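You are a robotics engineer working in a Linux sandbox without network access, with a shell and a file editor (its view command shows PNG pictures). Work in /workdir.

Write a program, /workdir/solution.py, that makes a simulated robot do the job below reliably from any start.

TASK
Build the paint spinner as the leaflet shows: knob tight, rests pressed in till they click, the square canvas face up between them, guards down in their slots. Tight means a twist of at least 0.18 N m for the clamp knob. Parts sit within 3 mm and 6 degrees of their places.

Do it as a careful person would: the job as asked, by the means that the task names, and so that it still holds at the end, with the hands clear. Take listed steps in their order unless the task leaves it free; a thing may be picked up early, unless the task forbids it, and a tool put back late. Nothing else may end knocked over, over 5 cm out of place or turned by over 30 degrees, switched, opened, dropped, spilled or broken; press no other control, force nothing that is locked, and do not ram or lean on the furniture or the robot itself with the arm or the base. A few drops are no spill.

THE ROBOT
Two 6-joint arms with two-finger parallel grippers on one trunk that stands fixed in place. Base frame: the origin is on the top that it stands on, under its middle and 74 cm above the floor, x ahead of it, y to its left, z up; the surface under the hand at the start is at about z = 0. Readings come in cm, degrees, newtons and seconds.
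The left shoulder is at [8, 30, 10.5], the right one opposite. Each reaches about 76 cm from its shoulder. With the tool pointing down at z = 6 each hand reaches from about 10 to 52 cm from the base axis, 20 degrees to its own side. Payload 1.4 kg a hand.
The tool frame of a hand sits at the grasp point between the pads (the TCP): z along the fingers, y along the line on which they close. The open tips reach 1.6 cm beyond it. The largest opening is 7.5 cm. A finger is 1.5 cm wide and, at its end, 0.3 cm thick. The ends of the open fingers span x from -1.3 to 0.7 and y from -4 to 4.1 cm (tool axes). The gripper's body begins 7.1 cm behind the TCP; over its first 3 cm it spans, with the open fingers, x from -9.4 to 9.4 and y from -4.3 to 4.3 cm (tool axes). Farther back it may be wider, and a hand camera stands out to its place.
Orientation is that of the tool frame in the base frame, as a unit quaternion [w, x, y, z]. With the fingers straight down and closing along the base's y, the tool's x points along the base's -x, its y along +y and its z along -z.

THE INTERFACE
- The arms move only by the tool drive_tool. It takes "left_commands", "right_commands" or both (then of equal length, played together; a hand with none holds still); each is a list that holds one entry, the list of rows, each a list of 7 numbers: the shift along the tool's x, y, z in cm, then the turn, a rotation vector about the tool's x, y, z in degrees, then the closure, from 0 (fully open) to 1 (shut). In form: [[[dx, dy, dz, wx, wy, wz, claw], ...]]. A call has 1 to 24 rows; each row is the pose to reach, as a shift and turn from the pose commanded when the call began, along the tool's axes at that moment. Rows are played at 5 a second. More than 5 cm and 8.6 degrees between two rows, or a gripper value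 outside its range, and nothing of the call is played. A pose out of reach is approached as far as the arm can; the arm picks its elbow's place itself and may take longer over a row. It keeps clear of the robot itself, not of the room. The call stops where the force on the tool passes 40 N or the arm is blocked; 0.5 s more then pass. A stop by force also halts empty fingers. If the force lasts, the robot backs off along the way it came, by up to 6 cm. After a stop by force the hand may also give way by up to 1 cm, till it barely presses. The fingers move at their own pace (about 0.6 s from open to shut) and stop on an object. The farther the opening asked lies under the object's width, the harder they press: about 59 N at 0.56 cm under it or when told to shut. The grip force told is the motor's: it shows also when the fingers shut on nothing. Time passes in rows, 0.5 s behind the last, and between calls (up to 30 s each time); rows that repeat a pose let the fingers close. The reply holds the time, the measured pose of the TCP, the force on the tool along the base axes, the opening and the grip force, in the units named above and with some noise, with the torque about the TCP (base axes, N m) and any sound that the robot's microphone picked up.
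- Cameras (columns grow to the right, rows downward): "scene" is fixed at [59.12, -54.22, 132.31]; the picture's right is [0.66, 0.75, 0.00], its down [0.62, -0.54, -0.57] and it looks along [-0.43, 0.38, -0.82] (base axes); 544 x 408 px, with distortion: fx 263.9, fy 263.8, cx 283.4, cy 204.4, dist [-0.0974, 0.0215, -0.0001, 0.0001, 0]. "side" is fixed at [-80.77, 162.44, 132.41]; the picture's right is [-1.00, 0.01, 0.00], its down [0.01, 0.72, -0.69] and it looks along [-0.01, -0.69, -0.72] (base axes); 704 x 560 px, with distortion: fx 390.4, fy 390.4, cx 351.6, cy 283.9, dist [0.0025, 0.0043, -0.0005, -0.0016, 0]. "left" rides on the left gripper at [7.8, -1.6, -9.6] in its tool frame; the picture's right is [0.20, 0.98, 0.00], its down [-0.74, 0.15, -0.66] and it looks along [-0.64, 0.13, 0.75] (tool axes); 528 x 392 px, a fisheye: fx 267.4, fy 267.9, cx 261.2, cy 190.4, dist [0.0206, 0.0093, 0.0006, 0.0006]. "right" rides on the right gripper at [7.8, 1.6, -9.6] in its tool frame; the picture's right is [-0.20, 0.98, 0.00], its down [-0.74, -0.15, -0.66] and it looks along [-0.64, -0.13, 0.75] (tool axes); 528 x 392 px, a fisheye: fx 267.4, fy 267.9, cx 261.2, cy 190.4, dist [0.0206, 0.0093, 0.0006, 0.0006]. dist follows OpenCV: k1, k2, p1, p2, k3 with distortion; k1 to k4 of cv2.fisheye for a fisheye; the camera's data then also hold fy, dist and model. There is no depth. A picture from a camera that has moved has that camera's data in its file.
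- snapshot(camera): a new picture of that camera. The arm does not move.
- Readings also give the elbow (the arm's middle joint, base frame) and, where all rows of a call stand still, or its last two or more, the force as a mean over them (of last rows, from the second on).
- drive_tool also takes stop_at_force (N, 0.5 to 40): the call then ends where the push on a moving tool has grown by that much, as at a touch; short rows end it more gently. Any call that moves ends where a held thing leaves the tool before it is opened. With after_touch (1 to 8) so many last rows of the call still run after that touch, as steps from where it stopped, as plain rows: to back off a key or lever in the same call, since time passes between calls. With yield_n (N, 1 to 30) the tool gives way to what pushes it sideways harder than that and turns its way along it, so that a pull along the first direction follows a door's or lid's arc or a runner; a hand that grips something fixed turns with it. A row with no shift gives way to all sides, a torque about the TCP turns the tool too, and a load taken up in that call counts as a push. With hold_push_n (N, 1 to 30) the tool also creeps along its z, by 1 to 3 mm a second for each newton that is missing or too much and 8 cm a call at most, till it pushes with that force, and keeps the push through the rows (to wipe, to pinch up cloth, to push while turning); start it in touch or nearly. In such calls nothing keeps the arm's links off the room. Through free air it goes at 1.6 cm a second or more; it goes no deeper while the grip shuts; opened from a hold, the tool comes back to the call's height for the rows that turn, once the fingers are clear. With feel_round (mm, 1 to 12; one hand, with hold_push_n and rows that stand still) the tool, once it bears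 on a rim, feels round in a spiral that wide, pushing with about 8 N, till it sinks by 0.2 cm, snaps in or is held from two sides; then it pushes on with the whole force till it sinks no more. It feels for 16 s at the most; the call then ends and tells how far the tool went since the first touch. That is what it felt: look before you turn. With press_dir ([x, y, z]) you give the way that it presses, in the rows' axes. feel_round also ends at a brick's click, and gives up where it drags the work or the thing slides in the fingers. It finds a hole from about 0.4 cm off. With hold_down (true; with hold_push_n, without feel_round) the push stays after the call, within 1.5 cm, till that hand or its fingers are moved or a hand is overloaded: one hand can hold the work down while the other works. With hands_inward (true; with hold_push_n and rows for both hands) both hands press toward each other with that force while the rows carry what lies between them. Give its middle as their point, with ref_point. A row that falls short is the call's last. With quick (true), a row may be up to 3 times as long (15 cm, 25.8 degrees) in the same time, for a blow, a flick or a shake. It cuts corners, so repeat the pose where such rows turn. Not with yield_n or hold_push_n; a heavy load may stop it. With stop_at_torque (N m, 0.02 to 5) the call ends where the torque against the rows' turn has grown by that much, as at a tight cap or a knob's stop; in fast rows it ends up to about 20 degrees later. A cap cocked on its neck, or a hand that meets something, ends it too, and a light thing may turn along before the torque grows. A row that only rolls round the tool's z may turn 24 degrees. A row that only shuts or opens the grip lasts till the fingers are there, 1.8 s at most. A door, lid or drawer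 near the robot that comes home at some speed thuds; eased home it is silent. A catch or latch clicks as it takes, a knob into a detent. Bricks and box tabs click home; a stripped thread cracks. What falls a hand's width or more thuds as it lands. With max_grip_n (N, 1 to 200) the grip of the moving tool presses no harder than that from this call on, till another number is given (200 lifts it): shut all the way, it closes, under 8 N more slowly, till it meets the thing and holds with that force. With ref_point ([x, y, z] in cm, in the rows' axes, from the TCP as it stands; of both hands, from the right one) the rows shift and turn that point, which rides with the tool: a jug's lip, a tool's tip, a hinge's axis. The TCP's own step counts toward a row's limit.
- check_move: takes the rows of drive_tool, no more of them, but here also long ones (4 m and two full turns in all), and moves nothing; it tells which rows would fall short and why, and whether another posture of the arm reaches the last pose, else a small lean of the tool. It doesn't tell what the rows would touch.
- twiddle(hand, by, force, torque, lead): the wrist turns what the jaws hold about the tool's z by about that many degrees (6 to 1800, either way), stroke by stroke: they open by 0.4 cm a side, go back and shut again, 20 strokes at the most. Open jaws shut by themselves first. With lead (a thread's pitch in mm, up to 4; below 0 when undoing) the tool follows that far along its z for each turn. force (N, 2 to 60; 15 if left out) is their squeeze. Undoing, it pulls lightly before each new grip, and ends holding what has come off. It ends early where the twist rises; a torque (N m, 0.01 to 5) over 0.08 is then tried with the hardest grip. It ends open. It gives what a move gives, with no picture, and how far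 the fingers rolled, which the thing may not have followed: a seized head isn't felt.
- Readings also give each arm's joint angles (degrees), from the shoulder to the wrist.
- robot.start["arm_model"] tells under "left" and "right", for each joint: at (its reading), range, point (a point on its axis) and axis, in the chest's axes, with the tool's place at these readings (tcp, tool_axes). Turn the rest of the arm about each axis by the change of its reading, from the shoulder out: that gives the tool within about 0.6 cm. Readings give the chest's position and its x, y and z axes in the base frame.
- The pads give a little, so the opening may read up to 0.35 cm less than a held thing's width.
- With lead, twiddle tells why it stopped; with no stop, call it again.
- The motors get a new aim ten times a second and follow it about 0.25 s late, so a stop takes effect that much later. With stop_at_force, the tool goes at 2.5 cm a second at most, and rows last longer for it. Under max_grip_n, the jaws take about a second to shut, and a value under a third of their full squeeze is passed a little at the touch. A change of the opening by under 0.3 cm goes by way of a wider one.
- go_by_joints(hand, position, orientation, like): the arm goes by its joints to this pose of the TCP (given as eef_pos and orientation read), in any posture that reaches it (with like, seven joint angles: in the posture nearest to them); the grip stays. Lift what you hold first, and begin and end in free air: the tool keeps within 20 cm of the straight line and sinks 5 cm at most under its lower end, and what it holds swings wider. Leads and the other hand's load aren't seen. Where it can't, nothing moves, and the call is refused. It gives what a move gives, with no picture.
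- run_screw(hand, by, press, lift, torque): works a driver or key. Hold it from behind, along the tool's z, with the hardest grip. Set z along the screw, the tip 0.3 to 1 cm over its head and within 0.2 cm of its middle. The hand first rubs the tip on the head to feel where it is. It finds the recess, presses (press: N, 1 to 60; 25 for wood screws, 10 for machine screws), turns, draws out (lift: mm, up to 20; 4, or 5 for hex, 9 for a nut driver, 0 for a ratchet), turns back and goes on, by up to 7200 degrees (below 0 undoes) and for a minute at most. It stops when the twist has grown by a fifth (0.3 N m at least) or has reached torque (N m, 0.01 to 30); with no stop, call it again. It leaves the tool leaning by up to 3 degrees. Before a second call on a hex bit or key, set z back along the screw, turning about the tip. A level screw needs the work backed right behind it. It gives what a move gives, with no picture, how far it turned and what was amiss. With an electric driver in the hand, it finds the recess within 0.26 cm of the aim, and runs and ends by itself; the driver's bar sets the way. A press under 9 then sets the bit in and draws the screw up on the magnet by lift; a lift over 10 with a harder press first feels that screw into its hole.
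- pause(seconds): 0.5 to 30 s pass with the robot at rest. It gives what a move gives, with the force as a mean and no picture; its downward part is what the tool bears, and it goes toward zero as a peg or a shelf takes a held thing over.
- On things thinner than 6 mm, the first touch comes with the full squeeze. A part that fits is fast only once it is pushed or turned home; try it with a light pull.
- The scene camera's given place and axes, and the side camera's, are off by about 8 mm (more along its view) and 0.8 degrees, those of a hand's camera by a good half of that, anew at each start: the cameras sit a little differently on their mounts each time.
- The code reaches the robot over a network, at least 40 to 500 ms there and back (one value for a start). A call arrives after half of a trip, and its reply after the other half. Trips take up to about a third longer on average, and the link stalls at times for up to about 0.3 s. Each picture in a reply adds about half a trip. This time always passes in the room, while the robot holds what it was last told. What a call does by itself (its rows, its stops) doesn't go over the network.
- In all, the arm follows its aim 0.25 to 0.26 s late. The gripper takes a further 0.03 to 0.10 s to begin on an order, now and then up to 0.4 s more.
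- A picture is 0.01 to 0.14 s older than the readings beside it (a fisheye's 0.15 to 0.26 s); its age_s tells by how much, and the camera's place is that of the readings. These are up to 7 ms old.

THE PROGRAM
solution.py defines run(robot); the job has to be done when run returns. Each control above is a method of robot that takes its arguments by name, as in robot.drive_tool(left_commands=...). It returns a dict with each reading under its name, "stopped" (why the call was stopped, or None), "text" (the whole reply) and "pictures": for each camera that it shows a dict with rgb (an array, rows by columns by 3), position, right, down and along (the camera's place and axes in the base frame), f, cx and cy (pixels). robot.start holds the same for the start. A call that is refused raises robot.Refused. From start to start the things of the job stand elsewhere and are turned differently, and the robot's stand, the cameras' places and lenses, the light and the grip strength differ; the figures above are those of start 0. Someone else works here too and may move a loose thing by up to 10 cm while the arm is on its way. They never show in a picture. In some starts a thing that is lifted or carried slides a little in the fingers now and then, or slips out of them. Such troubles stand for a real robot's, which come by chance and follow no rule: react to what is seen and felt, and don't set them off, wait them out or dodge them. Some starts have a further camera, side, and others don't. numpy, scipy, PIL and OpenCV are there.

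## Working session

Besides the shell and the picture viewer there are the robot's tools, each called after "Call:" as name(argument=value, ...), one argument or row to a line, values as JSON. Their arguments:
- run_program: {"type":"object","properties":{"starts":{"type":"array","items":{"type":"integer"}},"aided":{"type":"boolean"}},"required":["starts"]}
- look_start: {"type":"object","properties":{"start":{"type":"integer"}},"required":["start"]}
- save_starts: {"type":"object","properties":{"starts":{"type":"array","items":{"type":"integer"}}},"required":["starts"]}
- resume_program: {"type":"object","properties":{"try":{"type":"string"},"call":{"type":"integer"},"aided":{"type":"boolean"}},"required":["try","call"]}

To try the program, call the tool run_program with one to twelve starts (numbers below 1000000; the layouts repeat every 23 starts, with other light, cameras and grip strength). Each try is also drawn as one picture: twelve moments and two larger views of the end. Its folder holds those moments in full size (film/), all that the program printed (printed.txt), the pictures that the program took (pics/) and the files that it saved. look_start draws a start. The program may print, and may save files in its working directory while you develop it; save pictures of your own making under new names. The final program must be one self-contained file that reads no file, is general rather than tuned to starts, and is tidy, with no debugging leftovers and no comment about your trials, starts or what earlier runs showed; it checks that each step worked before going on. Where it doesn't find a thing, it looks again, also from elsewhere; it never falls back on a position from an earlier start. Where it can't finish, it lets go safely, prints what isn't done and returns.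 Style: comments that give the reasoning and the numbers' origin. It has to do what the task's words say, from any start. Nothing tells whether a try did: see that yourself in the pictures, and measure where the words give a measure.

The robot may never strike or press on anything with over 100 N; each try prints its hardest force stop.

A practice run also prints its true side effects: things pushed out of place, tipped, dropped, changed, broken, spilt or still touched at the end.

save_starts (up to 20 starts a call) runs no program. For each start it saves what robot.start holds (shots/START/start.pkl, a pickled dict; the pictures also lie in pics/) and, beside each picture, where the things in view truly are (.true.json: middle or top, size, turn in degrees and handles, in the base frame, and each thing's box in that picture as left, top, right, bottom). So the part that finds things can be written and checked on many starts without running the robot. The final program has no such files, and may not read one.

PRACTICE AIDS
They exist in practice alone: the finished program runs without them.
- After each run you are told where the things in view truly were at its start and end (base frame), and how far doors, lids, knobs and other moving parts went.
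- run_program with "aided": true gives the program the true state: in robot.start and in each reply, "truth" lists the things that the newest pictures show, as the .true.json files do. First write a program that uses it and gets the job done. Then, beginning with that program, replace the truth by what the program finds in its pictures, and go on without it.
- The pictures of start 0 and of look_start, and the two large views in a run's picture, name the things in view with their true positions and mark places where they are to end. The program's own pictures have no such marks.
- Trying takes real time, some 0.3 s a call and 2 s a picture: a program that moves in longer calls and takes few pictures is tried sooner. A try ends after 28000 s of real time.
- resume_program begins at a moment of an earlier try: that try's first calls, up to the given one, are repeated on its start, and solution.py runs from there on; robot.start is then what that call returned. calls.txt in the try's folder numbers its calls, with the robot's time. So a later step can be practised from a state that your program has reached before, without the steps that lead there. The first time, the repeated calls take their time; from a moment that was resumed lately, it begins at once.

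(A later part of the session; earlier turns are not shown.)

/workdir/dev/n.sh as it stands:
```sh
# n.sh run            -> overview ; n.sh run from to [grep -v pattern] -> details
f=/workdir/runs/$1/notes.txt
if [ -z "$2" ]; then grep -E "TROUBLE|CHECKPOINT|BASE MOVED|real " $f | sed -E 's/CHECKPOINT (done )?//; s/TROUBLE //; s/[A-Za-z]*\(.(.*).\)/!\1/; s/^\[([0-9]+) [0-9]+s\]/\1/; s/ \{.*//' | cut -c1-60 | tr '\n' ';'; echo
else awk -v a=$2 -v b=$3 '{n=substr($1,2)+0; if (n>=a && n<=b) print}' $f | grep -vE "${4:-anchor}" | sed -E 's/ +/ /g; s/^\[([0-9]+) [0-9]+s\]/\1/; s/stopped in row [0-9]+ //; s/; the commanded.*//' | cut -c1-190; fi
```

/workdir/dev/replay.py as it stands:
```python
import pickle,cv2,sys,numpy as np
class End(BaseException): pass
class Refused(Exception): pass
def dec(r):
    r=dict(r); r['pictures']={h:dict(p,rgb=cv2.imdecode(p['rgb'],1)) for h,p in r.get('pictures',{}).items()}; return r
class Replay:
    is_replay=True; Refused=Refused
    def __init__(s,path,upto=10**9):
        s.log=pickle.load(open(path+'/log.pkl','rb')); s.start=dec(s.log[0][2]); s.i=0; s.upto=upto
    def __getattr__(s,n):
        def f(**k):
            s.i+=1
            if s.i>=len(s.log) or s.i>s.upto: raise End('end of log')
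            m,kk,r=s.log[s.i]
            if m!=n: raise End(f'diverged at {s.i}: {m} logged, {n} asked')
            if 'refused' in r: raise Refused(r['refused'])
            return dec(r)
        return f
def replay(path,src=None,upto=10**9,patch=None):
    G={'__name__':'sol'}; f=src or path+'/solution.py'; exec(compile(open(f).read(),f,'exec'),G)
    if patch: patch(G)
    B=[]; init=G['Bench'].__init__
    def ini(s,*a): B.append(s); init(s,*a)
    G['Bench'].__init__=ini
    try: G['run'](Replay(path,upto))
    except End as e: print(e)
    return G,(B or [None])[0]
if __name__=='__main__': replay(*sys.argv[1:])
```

```bash
cd /workdir && for s in 39 53 56 31 41 36 47; do echo -n "$s: "; sh dev/n.sh 023_start$s; done; cat dev/tr.py dev/lib.py dev/grab.py dev/rp.py
```

```text
39: 100 survey;126 guard 1;160 guard 2;243 !a straight move leaves the left arm's reach;263 !the guard is no longer where it was;298 real 828 cpu 120;
53: 103 survey;138 guard 1;152 !stopped in row 10 (left hand): the held thing left the ;265 !the guard does not go into its place;304 real 784 cpu 125;
56: 78 survey;113 guard 1;146 guard 2;249 !the guard does not go into its place;268 real 771 cpu 83;
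31: 78 survey;137 BASE MOVED [-0.55  0.94  0.14 -0.44  0.2  -4.83];172 !the guard does not go into its place;220 guard 1;255 guard 2;256 real 753 cpu 88;
41: 81 survey;117 guard 1;156 guard 2;257 !the guard does not go into its place;272 real 768 cpu 78;
36: 86 survey;244 !the right arm falls short of a pose;250 !the right arm falls short of a pose;257 !there is no free way for the right arm;263 !there is no free way for the right arm;268 !the right arm falls short of a pose;274 !the right arm falls short of a pose;278 real 794 cpu 193;
47: 83 survey;114 lower bearing;124 !no hand can take the spacer;124 !no hand can take the spacer;124 !no hand can take the spacer;124 real 455 cpu 96;
# tr.py run name [from to]: changes of a thing's true place
import pickle,sys,numpy as np
L=pickle.load(open('/workdir/runs/%s/log.pkl'%sys.argv[1],'rb')); a,b=map(int,sys.argv[3:5]) if len(sys.argv)>3 else (0,9999); old=[]
for i,(n,k,r) in enumerate(L):
    if not a<=i<=b: continue
    for t in r.get('truth') or []:
        if sys.argv[2] in t['name'] and not any(np.linalg.norm(np.subtract(t['centre'],c))<.35 and abs(t['tilt']-d)<5 for c,d in old[-6:]):
            old.append((t['centre'],t['tilt'])); print(i,t['centre'],t['yaw'],t['tilt'],'L',r.get('left_grip_width'),'R',r.get('right_grip_width'),r.get('right_eef_pos'))
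import glob,pickle,sys,time
exec(compile(''.join(open(f).read() for f in sorted(glob.glob('/workdir/dev/src/*.py'))),'/workdir/dev/all.py','exec'))
open('/workdir/dev/all.py','w').write(''.join(open(f).read() for f in sorted(glob.glob('/workdir/dev/src/*.py'))))
np.set_printoptions(precision=2,suppress=True,linewidth=170)
def note(*a): print(*a)
class _R: pass
def load_views(path):
    D=pickle.load(open(path+'/views.pkl','rb')); st=pickle.load(open('/workdir/shots/3/start.pkl','rb')); r=_R(); r.start=st
    arms={h:Arm(r,h,{}) for h in SIDE}; V=[]
    for d in D['views']:
        a=arms[d['hand']]; a.errors=d['errors']; a.width=d['width']
        v=View(dict(st['pictures'][d['hand']],rgb=cv2.imdecode(d['rgb'],1)),a,d['q']); v.tag=d['tag']; V.append(v)
    for a in arms.values(): a.colour_cast=measure_colour_cast([v for v in V if v.arm is a][:8],D['base'])
    D['V']=V; del D['views']; return D
def mosaic(ims,n,path='/workdir/dev/a.png'):
    h=max(i.shape[0] for i in ims); w=max(i.shape[1] for i in ims); R=(len(ims)+n-1)//n
    M=np.zeros((R*h,n*w,3),np.uint8)
    for k,i in enumerate(ims): M[k//n*h:k//n*h+i.shape[0],k%n*w:k%n*w+i.shape[1]]=i if i.ndim==3 else i[...,None]
    cv2.imwrite(path,M[...,::-1])
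def crop(v,p,half,size,img=None):
    c=v.pixels(np.array(p,float)) if len(p)==3 else np.array(p,float); s=size/(2*half)
    M=np.array([[s,0,size/2-s*c[0]],[0,s,size/2-s*c[1]]]); return cv2.warpAffine(v.rgb if img is None else img,M,(size,size),flags=cv2.INTER_CUBIC),M
def rect(v,p,half,size):
    "upright perspective crop centred on p; half in cm"
    d=unit(p-v.eye); r=unit(np.cross(d,UP)); dn=np.cross(d,r); a=np.linspace(-half,half,size)
    P=p+a[None,:,None]*r+a[:,None,None]*dn; px=v.pixels(P).astype(np.float32)
    def to(X):
        X=np.asarray(X,float)-v.eye; X=X*(norm(p-v.eye)/(X@d))[...,None]; return np.stack([X@r,X@dn],-1)/half*(size-1)/2+(size-1)/2
    return cv2.remap(v.rgb,px[...,0],px[...,1],cv2.INTER_CUBIC),to
SURVEYS=['runs/007_start0','runs/007_start3']+sorted(glob.glob('runs/008_*'))
TN={'bearing':'ball bearing','spacer':'brass spacer','hub':'spinner hub','black arm':'black spinner arm','orange arm':'orange spinner arm','knob':'clamp knob','rest':'canvas rest','canvas':'square canvas','guard':'splash guard'}
def true_pose(D,k,t): return D['W']@upright(t['centre'],t['yaw'])@shift(-k.middle-UP*{'hub':1.3,'rest':.15}.get(k.name,0))
def draw(k,P,v,half=None,size=200,reach=2.5):
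    im,to=rect(v,place(P,k.pieces[0].mean(0)*[0,0,1]),half or k.size.max()*.55+1.2,size); tr=trace(k,P,v,reach)
    if tr:
        for p,m in zip(to(place(P,tr[0])),tr[3]): cv2.circle(im,tuple((p*8).round().astype(int)),5,(int(255*(1-m)),int(255*m),255*int(m<.5)),-1,cv2.LINE_AA,3)
    return im
def wire(im,to,S,col=(0,255,0)):
    if S.is_round: E=[(a,b) for z in (-1,1) for R in [ring(S.half[0],z*S.half[2])] for a,b in zip(R,np.roll(R,1,0))]
    else:
        C=grid([-1,1],[-1,1],[-1,1]); E=[(a*S.half,b*S.half) for a in C for b in C if (b-a).sum()==2 and np.abs(b-a).sum()==2]
    for a,b in E:
        p=to(place(S.pose,np.linspace(a,b,8))); cv2.polylines(im,[np.clip(p*8,-1e5,1e5).round().astype(np.int32)],False,col,1,cv2.LINE_AA,3)
def bench_of(D):
    r=_R(); r.start=pickle.load(open('/workdir/shots/3/start.pkl','rb')); b=Bench(r); b.base=D['base']
    for a in b.arms:
        o=[v.arm for v in D['V'] if v.arm.hand==a.hand][0]; a.errors=o.errors; a.colour_cast=o.colour_cast
    b.add_base(); return b
def against_truth(b,W,truth):
    out=[]
    for t in b.things:
        k=t.kind; d=[(place(t.pose,k.middle+UP*{'hub':1.3,'rest':.15}.get(k.name,0))-place(W,np.array(u['centre'])),u['tilt']) for u in truth.get(TN.get(k.name,'spinner parts board'),[])]
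        d=min(d,key=lambda x:norm(x[0])) if d else (np.ones(3)*9,0)
        if k is not BOARD and (5>norm(d[0])>.65 or norm(d[0])>7 or abs(d[0][2])>.3 or abs(d[1]-tilt(t.pose))>4 or not t.is_sure): out.append('%s %.2f %s tilt %d/%d'%(k.name,t.score,d[0].round(1),tilt(t.pose),d[1]))
    return '; '.join(out+['NO '+k.name for k in KINDS if sum(t.kind is k for t in b.things)<k.count])
def why(b,arm,tools,opening,ignore=()):
    import collections
    q=arm.joints_for(tools.reshape(-1,4,4)); ok=room_in_joints(q)>2; C=collections.Counter(joints=int((~ok).sum())); best=(-99,)
    for i in np.flatnonzero(ok):
        c,r=arm.balls(q[i],opening,NO_LOAD); tot=float(arm.clearance(q[i],opening,NO_LOAD,('clutter','other arm',*ignore)))
        g={n:(s.distance(c)-r) for n,s in b.solids.items() if not n.startswith(('clutter',*ignore))}; n=min(g,key=lambda n:g[n].min())
        key='ok' if tot>.05 else 'wrist' if tot==-99 else 'own' if tot<g[n].min()-1e-6 else n[:8]+':%.1f'%r[g[n].argmin()]
        C[key]+=1
        if tot>best[0]: best=(round(tot,2),key,n,int(i),q[i].round())
    return C.most_common(7),best
def closeups(kinds=None,pat='*'):
    r=_R(); r.start=pickle.load(open('/workdir/shots/3/start.pkl','rb'))
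    for f in sorted(glob.glob('/workdir/dev/data/%s.pkl'%pat)):
        for c in pickle.load(open(f,'rb')):
            if kinds and c['kind'] not in kinds: continue
            c['run']=f[18:-4]; c['k']=k=[k for k in KINDS if k.name==c['kind']][0]; c['V']=[]
            for d in c['views']:
                a=Arm(r,d['hand'],{}); a.errors,a.colour_cast,a.width,a.q=d['errors'],d['cast'],d['width'],d['q']
                v=View(dict(d['pic'],rgb=cv2.imdecode(d['pic']['rgb'],1)),a,d['q']); v.pose,v.doubt=d['pose'],d['doubt']; c['V'].append(v)
            c['true']=true_pose(c,k,c['t']) if c['t'] else None
            yield c
def fits(pat,who=None,kind=None):
    r=_R(); r.start=pickle.load(open('/workdir/shots/3/start.pkl','rb'))
    def arm(hand,q,width,errors):
        a=Arm(r,hand,{}); a.q,a.width,a.errors=q,width,errors; return a
    for f in sorted(glob.glob('/workdir/dev/fits/%s.pkl'%pat)):
        for c in pickle.load(open(f,'rb')):
            if who and c['who'] not in who or kind and c['kind'] not in kind: continue
            V=[]
            for d in c['views']:
                a=arm(d['hand'],d['q'],d['width'],d['errors']); a.colour_cast=d['cast']
                v=View(dict(rgb=cv2.imdecode(d['png'],1),f=d['focal'][0],fy=d['focal'][1],cx=d['centre'][0],cy=d['centre'][1],dist=d['lens'][3::-1]),a,d['q']); v.pose,v.doubt=d['pose'],d['doubt']; V.append(v)
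            c['views']=V; c['screens']=[Solid(*s) if len(s)==3 else arm(*s) for s in c['screens']]; c['kind']=k=globals()[c['kind']]; c['true']=None
            if c['tbase']:
                W=c['base']@inverse(upright([*c['tbase']['centre'][:2],0],c['tbase']['yaw']+90)); c['centre']=k.middle+UP*{'hub':1.3,'rest':.15}.get(k.name,0)
                T=[(place(W,np.array(t['centre'])),t['tilt']) for t in c['truth'] if t['name']==TN[k.name]]
                if T: c['true'],c['tilt']=min(T,key=lambda t:norm(t[0]-place(c['pose'],c['centre'])))
            yield c
# grab.py run...: saves every sight/held/refit fit of a run (views + start pose + truth) to dev/fits/run.pkl for offline tuning
import sys; exec(open('/workdir/dev/rp.py').read())
import os,inspect; os.makedirs('/workdir/dev/fits',exist_ok=True)
import replay as R
for run in sys.argv[1:]:
    OUT=[]; B=[]
    def patch(G):
        G['_NOTES']=io.StringIO(); H=G['Hands']
        def pack(v): return dict(png=cv2.imencode('.png',v.rgb)[1],hand=v.arm.hand,q=v.q,width=v.width,pose=v.pose.copy(),doubt=v.doubt,errors=v.arm.errors,cast=v.arm.colour_cast,focal=v.focal,centre=v.centre,lens=v.lens)
        def wrapf(name):
            f0=G[name]
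            def f(kind,pose,views,*a):
                r=f0(kind,pose,views,*a); fr=sys._getframe(1); who=fr.f_code.co_name
                if who in ('sight_loose','sight_held','refit'):
                    b=fr.f_locals['self']; sc=a[2]
                    OUT.append(dict(run=run,n=G['REC'].n,who=who,kind=[k for k,v in G.items() if v is kind][0],pose=pose,views=[pack(v) for v in views],args=a[:2],result=r,base=b.base,
                        truth=G['REC'].last_truth,tbase=G['REC'].truth.get('spinner base',[None])[-1],tool=fr.f_locals['hold'].arm.tool() if 'hold' in fr.f_locals else None,
                        screens=[(s.pose,s.half,s.is_round) if hasattr(s,'half') else (s.hand,s.q,s.width,s.errors) for s in sc]))
                return r
            G[name]=f
        wrapf('fit_part'); wrapf('fit_near')
    path='/workdir/runs/'+run
    try: R.replay(path,patch=patch,upto=len(pickle.load(open(path+'/log.pkl','rb')))-2)
    except Exception as e: print('exc',repr(e)[:80])
    pickle.dump(OUT,open('/workdir/dev/fits/%s.pkl'%run,'wb')); print(run,len(OUT),OUT and OUT[-1]['n'])
# replay with hooks: FITS = every fit_part call (call no, kind, start, views, result), VIEWS by call no
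import sys; sys.path.insert(0,'/workdir/dev')
exec(open('/workdir/dev/lib.py').read())
from replay import replay,End
import io
def rp(run,upto=None,quiet=True):
    path='/workdir/runs/'+run; FITS=[]; VIEWS={}
    upto=upto or len(pickle.load(open(path+'/log.pkl','rb')))-2
    def patch(G):
        if quiet: G['_NOTES']=io.StringIO()
        fp=G['fit_part']; lk=G['Arm'].look
        def f(kind,pose,views,*a):
            r=fp(kind,pose,views,*a); FITS.append((G['REC'].n,kind,pose,views,a,r)); return r
        def l(s):
            v=lk(s); VIEWS[G['REC'].n]=v; v.truth=G['REC'].last_truth; v.n=G['REC'].n; return v
        G['fit_part']=f; G['Arm'].look=l
    G,b=replay(path,patch=patch,upto=upto)
    return G,b,FITS,VIEWS
```

```bash
cd /workdir && cat > dev/g.sh <<'E'
# guard notes without other guards' truth
sh /workdir/dev/n.sh $1 $2 $3 'anchor|sight guard|text:|stopped' | python3 -c "
import sys,re
for l in sys.stdin:
    p=l.rstrip().split(' | '); m=re.search(r'\((\S+) (\S+) ',p[0])
    if len(p)>1 and m:
        x,y=map(float,m.groups())
        def d(s):
            try: a,b=map(float,s.split()[1].split(',')); return (a-x)**2+(b-y)**2
            except: return 1e9
        p=[p[0],min(p[1:],key=d)]
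    print(' |'.join(p[:2]).replace('gua ','').replace('guard ','')[:150])
"
E
sh dev/g.sh 023_start39 100 200; echo; sh dev/g.sh 023_start53 103 153;  echo; sh dev/g.sh 023_start53 153 205
```

```text
100 0.93* 0.96* 0.90* 0.94*
100 canvas 0.77* 0.18 0.16 0.21
100 board 0.49* 0.08 0.17 0.07
100 orange arm 0.84*
100 black arm 0.71* 0.05 0.05 0.07
100 hub 0.87*
100 rest 0.87* 0.85* 0.86* 0.84*
100 knob 0.86*
100 bearing 0.35 0.74* 0.85* 0.15 0.39
100 spacer 0.56 0.59 0.54 0.55 0.58 0.64* 0.09 0.38 0.22 0.14
100 CHECKPOINT survey
100 layout 16
100 guards (4, 5, 6, 7) (1, 2, 0, 3) 12
100 == 102 right 0.18 [ 0.31 0. -0.95] [-0.49 0. 12.09] 2.6 (-0.00 -11.80 1.30 t0.0 y-0.0)
106 gripped 0.33 [-0.09 0. 0.04 -0. -0.06 0. ]
111 held 0.67 [-0.53 0.06 -0.02 0.14 0.36 -0.04] (-0.44 -12.04 10.03 t0.3 y-0.2) |-0.5,-12.2 z9.9 y0 t0
116 held 0.65 [-0.03 0.05 0.06 0.04 0.06 0.01] (-0.07 -11.89 7.96 t0.1 y-0.2) |-0.1,-12.0 z7.8 y0 t0
118 slide 5.65 (-0.12 -11.71 6.81 t0.3 y-0.2) F3,-1,1 M0.03 w0.33 |-0.1,-11.8 z6.7 y0 t0
120 held 0.65 [ 0.02 0.01 0. 0.04 0.05 -0.04] (-0.07 -11.65 6.80 t0.3 y-0.2) |-0.1,-11.8 z6.7 y0 t0
121 slide -0.35 (0.05 -11.76 1.29 t0.5 y-0.2) F2,0,11 M-0.08 w0.33 |-0.1,-11.8 z1.3 y0 t0
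126 confirm 102 0.63 (-0.11 -11.53 1.48 t0.8 y-0.3) |-0.1,-11.8 z1.3 y0 t0
126 CHECKPOINT done 1
126 guards (4, 5, 6, 3) (1, 2, 0, 3) 11
126 == 103 left 2.04 [ 0.81 0. -0.59] [-3.55 0. 11.79] 2.6 (-11.80 0.00 1.30 t0.0 y-90.0)
132 gripped 0.33 [ 0.09 0. -0.17 0. 0.01 0. ]
139 held 0.45 [-0.84 -0.01 -0.37 0.63 2.89 0.77] (-12.00 1.73 8.42 t4.7 y-89.1) |-11.9,1.5 z7.5 y-90 t5
145 held 0.46 [-0.26 -0.01 -0.04 0.38 -0.02 0.14] (-11.92 0.12 8.43 t0.7 y-90.1) |-11.9,0.2 z8.5 y-91 t0
151 slide 5.65 (-12.12 0.09 7.41 t0.8 y-90.3) F2,-2,3 M-0.01 w0.33 |-11.8,0.3 z7.4 y-91 t2
153 held 0.46 [-0.07 -0.02 -0.04 -0.17 0.27 0.13] (-12.03 0.20 7.29 t0.9 y-89.9) |-11.7,0.2 z7.4 y-91 t2
154 felt -6.15 F-2,-1,3 M-0.22 w0.33 |-11.6,0.0 z1.3 y-90 t1
155 slide -0.35 (-11.50 -0.71 1.48 t4.3 y-88.2) F2,-8,1 M-0.12 w0.33 |-11.7,0.1 z1.3 y-90 t1
160 confirm 103 0.6 (-11.75 -0.08 1.45 t0.7 y-90.0) |-11.7,0.1 z1.3 y-90 t0
160 CHECKPOINT done 2
160 guards (4, 5, 3, 2) (1, 0, 3, 2) 4
160 == 100 left 6.62 [ 0.98 0. -0.21] [-9.78 0. 11.27] 2.6 (11.80 0.00 1.30 t0.0 y-90.0)
170 gripped 0.33 [-0.15 0. 0.1 -0. -0.48 -0. ]
176 held 0.62 [-0.21 -0.41 -0.28 -0.44 0.94 0.11] (11.19 0.70 8.68 t3.2 y-89.1) |11.5,0.4 z8.0 y-89 t3
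183 held 0.57 [ 0.2 0.05 -0.01 -0.45 0.27 0.72] (11.69 -0.10 8.07 t1.1 y-89.6) |12.0,-0.1 z7.9 y-90 t0
189 slide 5.65 (11.78 -0.22 7.58 t1.3 y-90.5) F-1,1,0 M0.00 w0.33 |12.1,0.0 z7.5 y-91 t2
191 held 0.53 [-0.11 0.21 0.13 0.04 -0.15 0.02] (11.98 -0.13 7.76 t1.4 y-90.5) |12.1,0.0 z7.5 y-91 t2
192 felt -2.46 F-1,2,3 M-0.04 w0.33 |-11.6,0.1 z1.3 y-90 t0
193 slide -0.35 (12.45 -1.37 6.92 t16.4 y-95.9) F-4,3,2 M0.07 w0.33 |11.6,-0.1 z4.6 y-97 t18
194 felt -0.26 F1,0,7 M0.01 w0.33 |-11.6,0.1 z1.3 y-90 t0
195 slide 8.2 (12.00 -0.03 9.46 t17.8 y-96.0) F5,-4,-2 M0.04 w0.33 |11.0,1.4 z6.6 y-97 t19
197 held 0.5 [ 0.41 0.13 -0.11 0.79 -1.65 -0.85] (12.08 -0.45 9.47 t19.5 y-97.2) |11.0,1.4 z6.6 y-97 t19

103 0.95* 0.98* 0.91* 0.94*
103 canvas 0.89*
103 board 0.63* 0.07 0.02 0.21
103 orange arm 0.90*
103 black arm 0.73* 0.04 0.04 0.30
103 hub 0.66* 0.15 0.51 0.30
103 rest 0.91* 0.88* 0.89* 0.93*
103 knob 0.90*
103 bearing 0.17 0.95* 0.96*
103 spacer 0.68 0.68 0.74* 0.63 0.52 0.12 0.27 0.29 0.18 0.32
103 CHECKPOINT survey
103 layout 7
103 guards (4, 5, 6, 7) (2, 0, 1, 3) 5
103 == 102 right 0.63 [ 0.59 0. -0.81] [-0.41 0. 12.02] 2.6 (0.00 -11.80 1.30 t0.0 y-0.0)
114 gripped 0.35 [ 0.17 -0. -0.13 -0. 0.46 -0. ]
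120 held 0.53 [ 0.59 -0.01 -0.04 -0. 0.24 -0.13] (0.29 -11.94 9.80 t0.9 y-0.4) |0.5,-11.9 z9.6 y-1 t1
127 held 0.64 [ 0.22 -0.02 0.01 0.05 -0.05 -0.06] (0.21 -11.87 8.21 t0.6 y0.1) |0.1,-11.8 z8.1 y0 t1
130 slide 5.65 (0.06 -11.61 6.97 t0.5 y-0.2) F3,-1,1 M0.06 w0.35 |-0.0,-11.6 z6.8 y-1 t1
132 held 0.65 [-0.01 -0. 0.02 -0.02 0.11 -0.03] (0.04 -11.66 6.91 t0.5 y-0.1) |-0.0,-11.6 z6.8 y-1 t1
133 slide -0.35 (0.04 -11.72 1.20 t0.4 y-0.3) F-5,0,8 M0.00 w0.35 |-0.0,-11.6 z1.3 y-1 t0
138 confirm 102 0.6 (0.10 -11.61 1.35 t0.3 y-0.3) |-0.0,-11.6 z1.3 y-1 t0
138 CHECKPOINT done 1
138 guards (4, 5, 6, 3) (2, 0, 1, 3) 4
138 == 101 left 0.85 [ 0.67 0. -0.74] [-2. 0. 11.96] 2.6 (-11.80 0.00 1.30 t0.0 y-90.0)
151 gripped 0.35 [ 0.26 -0. -0.51 -0. 0.11 -0. ]

173 0.89* 0.90* 0.13 0.83*
173 black arm 0.70* 0.21 0.24 0.20
173 guards (3, 5, 6, 7) (3, 2, 0, 1) 4
173 == 137 left 0.86 [ 0.67 0. -0.74] [-2. 0. 11.96] 2.6 (-11.80 0.00 1.30 t0.0 y-90.0)
185 gripped 0.35 [-0.24 0. 0.15 0. 0.34 0. ]
191 held 0.51 [-0.21 -0.04 -0.26 -0.55 1.88 0.42] (-12.36 0.29 9.09 t2.7 y-90.3) |-12.7,3.2 z8.8 y-92 t1
198 held 0.48 [-0.26 0.02 -0.23 -0.01 1.51 -0.04] (-11.90 0.41 7.41 t2.1 y-90.0) |-12.1,3.2 z7.5 y-91 t1
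202 slide 5.65 (-11.74 -0.73 7.36 t1.4 y-90.0) F2,-4,6 M0.08 w0.35 |-12.1,2.9 z7.5 y-91 t0
204 held 0.47 [-0.59 0.01 -0.26 -0.06 3.83 0.16] (-11.78 -0.12 7.11 t2.5 y-89.9) |-12.1,2.9 z7.5 y-91 t0
205 felt -0.62 F1,-4,7 M0.05 w0.35 |-12.1,2.5 z6.4 y-91 t3
```

```bash
cd /workdir && sleep 1; sh dev/g.sh 023_start56 78 190; echo; sh dev/g.sh 023_start31 78 120;  echo; sh dev/g.sh 023_start41 81 200
```

```text
78 0.84* 0.93* 0.88* 0.87*
78 canvas 0.62* 0.21 0.16 0.13
78 board 0.62* 0.04 0.21 0.28
78 orange arm 0.83*
78 black arm 0.75* 0.09 0.15 0.24
78 hub 0.90*
78 rest 0.89* 0.90* 0.86* 0.87*
78 knob 0.82*
78 bearing 0.94* 0.71* 0.08 0.03 0.15
78 spacer 0.71 0.74* 0.57 0.08 0.30 0.20 0.35 0.29 0.24 0.16
78 CHECKPOINT survey
78 layout 10
78 guards (4, 5, 6, 7) (1, 0, 3, 2) 4
78 == 101 left 0.21 [ 0.41 0. -0.91] [-0.46 0. 12.09] 2.6 (0.00 11.80 1.30 t0.0 y-0.0)
84 gripped 0.36 [ 0.02 0. -0.11 0. 0.07 -0. ]
90 held 0.63 [ 0.27 -0.09 0.07 -0.26 -0.08 -0.16] (0.14 11.73 10.11 t0.2 y-0.2) |0.2,11.7 z10.0 y0 t0
97 held 0.66 [-0.02 0.04 0.02 0.04 0.25 0.05] (0.09 11.76 8.08 t0.2 y0.2) |0.0,11.8 z8.1 y0 t0
100 slide 5.65 (0.01 11.73 6.89 t0.2 y-0.2) F3,-2,1 M0.02 w0.36 |0.1,11.7 z6.8 y0 t0
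102 held 0.66 [ 0.04 -0. -0.1 -0.11 -0.02 -0.01] (0.11 11.79 6.74 t0.1 y-0.1) |0.1,11.8 z6.8 y0 t0
103 slide -0.35 (0.03 11.71 1.20 t0.2 y-0.1) F4,-1,6 M-0.03 w0.36 |0.1,11.8 z1.3 y0 t0
108 confirm 101 0.6 (-0.39 11.33 1.23 t1.9 y-0.2) |0.0,11.8 z1.3 y0 t0
113 confirm 101 0.67 (0.01 11.83 1.19 t0.2 y0.1) |0.0,11.8 z1.3 y0 t0
113 CHECKPOINT done 1
113 guards (4, 5, 6, 1) (0, 3, 2, 1) 3
113 == 100 left 0.41 [ 0.5 0. -0.87] [-0.43 0. 12.06] 2.6 (-11.80 0.00 1.30 t0.0 y-90.0)
119 gripped 0.32 [ 0.16 -0. 0.18 -0. 0.21 -0. ]
127 held 0.51 [0.86 0. 0.01 0.15 0.99 0.09] (-11.80 -0.85 10.02 t0.9 y-89.8) |-11.9,-0.9 z9.7 y-90 t1
132 held 0.5 [-0.02 0.02 0.13 0.18 0.05 0.03] (-11.77 -0.05 8.12 t0.4 y-90.2) |-11.9,0.0 z7.8 y-90 t0
138 slide 5.65 (-11.72 -0.15 6.85 t0.1 y-89.8) F3,-1,1 M-0.05 w0.32 |-11.7,0.0 z6.5 y-90 t0
140 held 0.6 [-0.03 -0.05 -0.25 -0.42 -0.4 -0.23] (-11.72 -0.07 6.59 t0.4 y-89.9) |-11.7,0.0 z6.5 y-90 t0
141 slide -0.35 (-11.71 -0.05 1.19 t0.3 y-89.7) F2,-1,9 M-0.08 w0.32 |-11.7,0.1 z1.3 y-90 t0
146 confirm 100 0.61 (-11.73 0.03 1.29 t0.1 y-89.8) |-11.7,0.1 z1.3 y-90 t0
146 CHECKPOINT done 2
146 guards (4, 5, 1, 2) (0, 3, 1, 2) 2
146 == 103 left 1.55 [ 0.81 0. -0.59] [-1.95 0. 11.79] 2.6 (-0.00 -11.80 1.30 t0.0 y-0.0)
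156 gripped 0.32 [ 0.06 0. 0.12 0. 0.3 -0. ]
165 held 0.36 [-0.13 -0.46 0.11 0.91 0.14 1.27] (-0.49 -12.29 10.05 t1.2 y0.9) |-1.4,-12.0 z9.8 y-1 t0
172 held 0.47 [-0.19 0.09 -0.21 0.94 1.42 0.31] (-0.31 -11.66 7.92 t1.9 y0.1) |-1.1,-11.4 z7.9 y-2 t1
178 slide 5.65 (0.37 -11.76 7.53 t1.3 y0.2) F1,-2,7 M-0.11 w0.32 |-0.8,-11.2 z7.5 y-2 t1
180 held 0.47 [-0.28 0.06 -0.08 -0.15 2.02 0.04] (0.08 -11.72 7.45 t0.8 y0.2) |-0.8,-11.2 z7.5 y-2 t1
181 felt -0.44 F2,0,7 M-0.06 w0.32 |-0.7,-11.2 z6.5 y0 t4
182 slide -0.35 (2.20 -12.06 7.43 t7.1 y3.4) F-2,4,-3 M0.02 w0.32 |-0.7,-11.5 z7.1 y0 t4
183 felt -1.94 F0,0,4 M-0.04 w0.32 |-1.3,-11.5 z3.6 y-1 t13
184 slide -0.35 (1.28 -12.48 5.75 t4.9 y1.9) F-2,5,-1 M-0.10 w0.32 |-1.0,-11.4 z4.0 y-1 t12
185 felt -0.95 F0,1,7 M-0.07 w0.32 |-1.0,-10.8 z2.4 y1 t17
186 slide -0.35 (1.81 -12.33 5.40 t8.5 y5.2) F-2,5,-2 M0.01 w0.32 |-0.4,-11.0 z3.4 y1 t16
187 slide 8.2 (-0.67 -11.10 8.20 t6.8 y5.8) F1,0,-3 M0.04 w0.32 |-2.7,-10.1 z5.9 y2 t16
189 held 0.2 [ 0.05 0.06 -0.29 -1.69 -0.93 -0.52] (-0.66 -11.07 7.89 t8.1 y5.4) |-2.7,-10.1 z5.9 y2 t16

78 0.95* 0.95* 0.94* 0.86*
78 canvas 0.76* 0.21 0.20 0.17
78 board 0.62* 0.23 0.19 0.27
78 orange arm 0.85*
78 black arm 0.79* 0.17 0.13 0.27
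78 hub 0.96*
78 rest 0.90* 0.89* 0.87* 0.88*
78 knob 0.88*
78 bearing 0.95* 0.74* 0.09 0.09 0.03
78 spacer 0.85*
78 CHECKPOINT survey
78 layout 8
78 guards (4, 5, 6, 7) (0, 3, 1, 2) 4
78 == 103 left 0.57 [ 0.5 0. -0.87] [-2.03 0. 12.06] 2.6 (-11.80 0.00 1.30 t0.0 y-90.0)
85 gripped 0.34 [ 0.21 0. 0.02 0. 0.31 -0. ]
92 held 0.55 [-0.01 -0.02 0.04 -0.26 1.55 0.39] (-12.08 0.42 9.86 t2.0 y-89.8) |-12.0,0.5 z9.8 y-90 t1
98 held 0.47 [ 0.16 -0.03 0.14 0.14 0.37 0.16] (-11.77 -0.25 8.32 t0.3 y-89.9) |-11.7,0.3 z8.0 y-90 t1
104 slide 5.65 (-11.70 -0.29 6.96 t0.4 y-90.0) F3,-3,1 M0.04 w0.34 |-11.7,0.3 z6.5 y-90 t2
106 held 0.46 [-0.09 0.01 0.11 0.35 0.06 -0.02] (-11.79 -0.22 6.96 t0.4 y-90.1) |-11.7,0.3 z6.5 y-90 t2
107 slide -0.35 (-11.81 -0.48 1.62 t1.0 y-90.1) F1,-3,9 M0.08 w0.34 |-11.7,0.2 z1.3 y-90 t2
108 felt 0.07 F-2,0,7 M-0.28 w0.34 |-11.6,0.1 z1.3 y-90 t2
109 slide 8.2 (-11.07 0.19 9.88 t7.3 y-87.8) F-3,2,-3 M0.08 w0.34 |-11.2,2.2 z9.5 y-88 t1
111 held 0.36 [-0.74 -0.04 -0.34 -0.06 4.2 -0.64] (-11.17 0.82 9.58 t3.3 y-88.3) |-11.2,2.2 z9.5 y-88 t1
115 held 0.51 [-0.95 0.04 -0.39 0.35 3.63 0.51] (-11.55 1.09 7.83 t3.5 y-89.3) |-11.5,1.2 z7.8 y-90 t3
120 slide 5.65 (-11.87 0.09 7.22 t0.1 y-89.9) F2,-2,7 M-0.02 w0.34 |-11.9,0.6 z7.5 y-90 t1

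81 0.95* 0.96* 0.98* 0.03 0.00 0.16 0.18
81 canvas 0.94*
81 board 0.69* 0.24 0.25 0.16
81 orange arm 0.79* 0.22 0.17 0.22
81 black arm 0.70* 0.31 0.05 0.17
81 hub 0.89*
81 rest 0.91* 0.91* 0.90* 0.74* 0.17 0.19 0.20
81 knob 0.63*
81 bearing 0.59* 0.89* 0.08 0.08 0.02
81 spacer 0.87*
81 CHECKPOINT survey
81 layout 18
81 guards (4, 5, 6) (2, 1, 3) 3
81 == 100 right 0.61 [ 0.59 0. -0.81] [-0.41 0. 12.02] 2.6 (0.00 -11.80 1.30 t0.0 y-0.0)
94 gripped 0.34 [ 0.16 -0. 0.24 0. 0.17 0. ]
100 held 0.64 [-0.23 0.08 0.05 0.03 0.46 -0.11] (-0.54 -11.83 10.00 t0.7 y0.1) |-0.5,-11.9 z9.8 y0 t1
103 held 0.62 [-0.03 0.03 0.02 0.06 0.05 -0.05] (0.02 -11.86 8.05 t0.2 y0.0) |0.0,-11.9 z8.0 y0 t0
108 slide 5.65 (0.21 -11.71 7.19 t0.4 y-0.3) F1,0,3 M0.07 w0.34 |0.2,-11.8 z7.1 y0 t0
110 held 0.61 [ 0.03 0. -0. 0.04 -0.15 0.07] (0.28 -11.65 7.27 t0.6 y-0.2) |0.2,-11.8 z7.1 y0 t0
111 felt -5.91 F-3,0,6 M-0.01 w0.34 |0.1,-11.6 z1.3 y0 t1
112 slide -0.35 (0.52 -11.77 1.55 t3.4 y-0.4) F3,1,1 M0.02 w0.34 |-0.1,-11.6 z1.3 y0 t1
117 confirm 100 0.58 (-0.17 -11.72 1.43 t0.2 y0.0) |-0.1,-11.7 z1.3 y0 t0
117 CHECKPOINT done 1
117 guards (4, 5, 3) (2, 1, 3) 2
117 == 102 left 0.69 [ 0.59 0. -0.81] [-0.41 0. 12.02] 2.6 (-11.80 0.00 1.30 t0.0 y-90.0)
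127 gripped 0.34 [-0.07 -0. -0.09 -0. -0.31 -0. ]
136 held 0.5 [ 0.1 -0.05 -0.05 -0.09 1.27 0.01] (-11.90 0.27 9.43 t1.9 y-89.8) |-12.0,-0.4 z9.2 y-90 t1
143 held 0.59 [ 0.22 0. -0.07 -0.09 0.31 0.05] (-11.54 -0.46 8.26 t0.3 y-89.7) |-11.6,-0.7 z8.2 y-90 t1
146 slide 5.65 (-11.89 -0.00 7.06 t0.2 y-90.3) F3,-3,3 M0.02 w0.34 |-11.8,-0.1 z7.0 y-90 t1
148 held 0.61 [ 0.07 -0. -0.02 -0.03 0.02 -0.02] (-11.75 -0.02 7.07 t0.2 y-90.2) |-11.8,-0.1 z7.0 y-90 t1
149 slide -0.35 (-11.85 -0.04 6.74 t0.9 y-90.4) F-2,5,-3 M-0.01 w0.34 |-11.8,0.0 z6.6 y-90 t2
150 felt -5.57 F1,2,5 M0.00 w0.34 |-11.8,-0.1 z1.3 y-90 t1
151 slide -0.35 (-11.57 -0.22 1.49 t2.1 y-90.1) F3,-5,1 M0.00 w0.34 |-11.8,0.1 z1.5 y-90 t2
156 confirm 102 0.52 (-11.89 0.08 1.20 t1.7 y-89.8) |-11.7,-0.1 z1.3 y-90 t0
156 CHECKPOINT done 2
156 guards (4, 3, 2) (1, 3, 2) 1
156 == 101 right 1.01 [ 0.59 0. -0.81] [-3.61 0. 12.02] 2.6 (0.00 11.80 1.30 t0.0 y-0.0)
171 gripped 0.34 [ 0.23 0. 0. 0. -0.09 0. ]
177 held 0.23 [-0.18 0.09 0.1 -0.21 0.86 -0.3 ] (-0.55 11.92 9.83 t1.4 y0.0) |-1.1,11.9 z9.5 y0 t1
184 held 0.24 [ 0.09 0.04 0.19 0.42 -0.14 0. ] (0.03 11.77 8.33 t0.6 y0.2) |-0.7,11.6 z7.9 y0 t0
190 slide 5.65 (0.71 11.81 7.67 t1.9 y-0.5) F1,0,9 M0.09 w0.34 |-0.5,11.6 z7.0 y0 t1
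192 held 0.4 [-0.59 -0.04 -0.18 -0.41 2.28 0.17] (0.20 11.74 7.62 t0.4 y-0.4) |-0.5,11.6 z6.9 y0 t2
193 felt -0.54 F1,-1,7 M0.01 w0.34 |-11.7,-0.1 z1.3 y-90 t0
194 slide -0.35 (3.03 11.71 6.83 t6.9 y-3.2) F-2,-2,-2 M-0.06 w0.34 |0.0,11.6 z3.9 y-3 t11
195 felt -1.11 F1,0,7 M0.09 w0.34 |-11.7,-0.1 z1.3 y-90 t0
196 slide -0.35 (3.59 12.12 5.93 t9.8 y-4.5) F-1,-4,0 M0.01 w0.34 |-0.8,12.0 z1.2 y-3 t20
197 felt -0.53 F0,-1,7 M0.00 w0.34 |-11.7,-0.1 z1.3 y-90 t0
199 slide -0.35 (3.45 11.39 5.20 t26.9 y-11.7) F1,-4,9 M-0.02 w0.34 |-2.1,11.6 z2.0 y-10 t5
200 slide 8.2 (0.71 11.74 10.47 t20.6 y-7.7) F0,0,-3 M-0.01 w0.34 |-4.7,12.0 z6.4 y-6 t9
```

```bash
cd /workdir; sed -i "s/'sight_held','refit')/'sight_held','refit','fit_built')/" dev/grab.py; (python3 dev/grab.py 023_start48 023_start39 023_start53 > /tmp/g1.txt 2>&1 &  python3 dev/grab.py 023_start56 023_start31 023_start41 > /tmp/g2.txt 2>&1; wait); cat /tmp/g1.txt /tmp/g2.txt
```

```text
end of log
023_start48 33 290
end of log
023_start39 30 293
end of log
023_start53 32 301
end of log
023_start56 29 266
end of log
023_start31 26 255
end of log
023_start41 31 252
```

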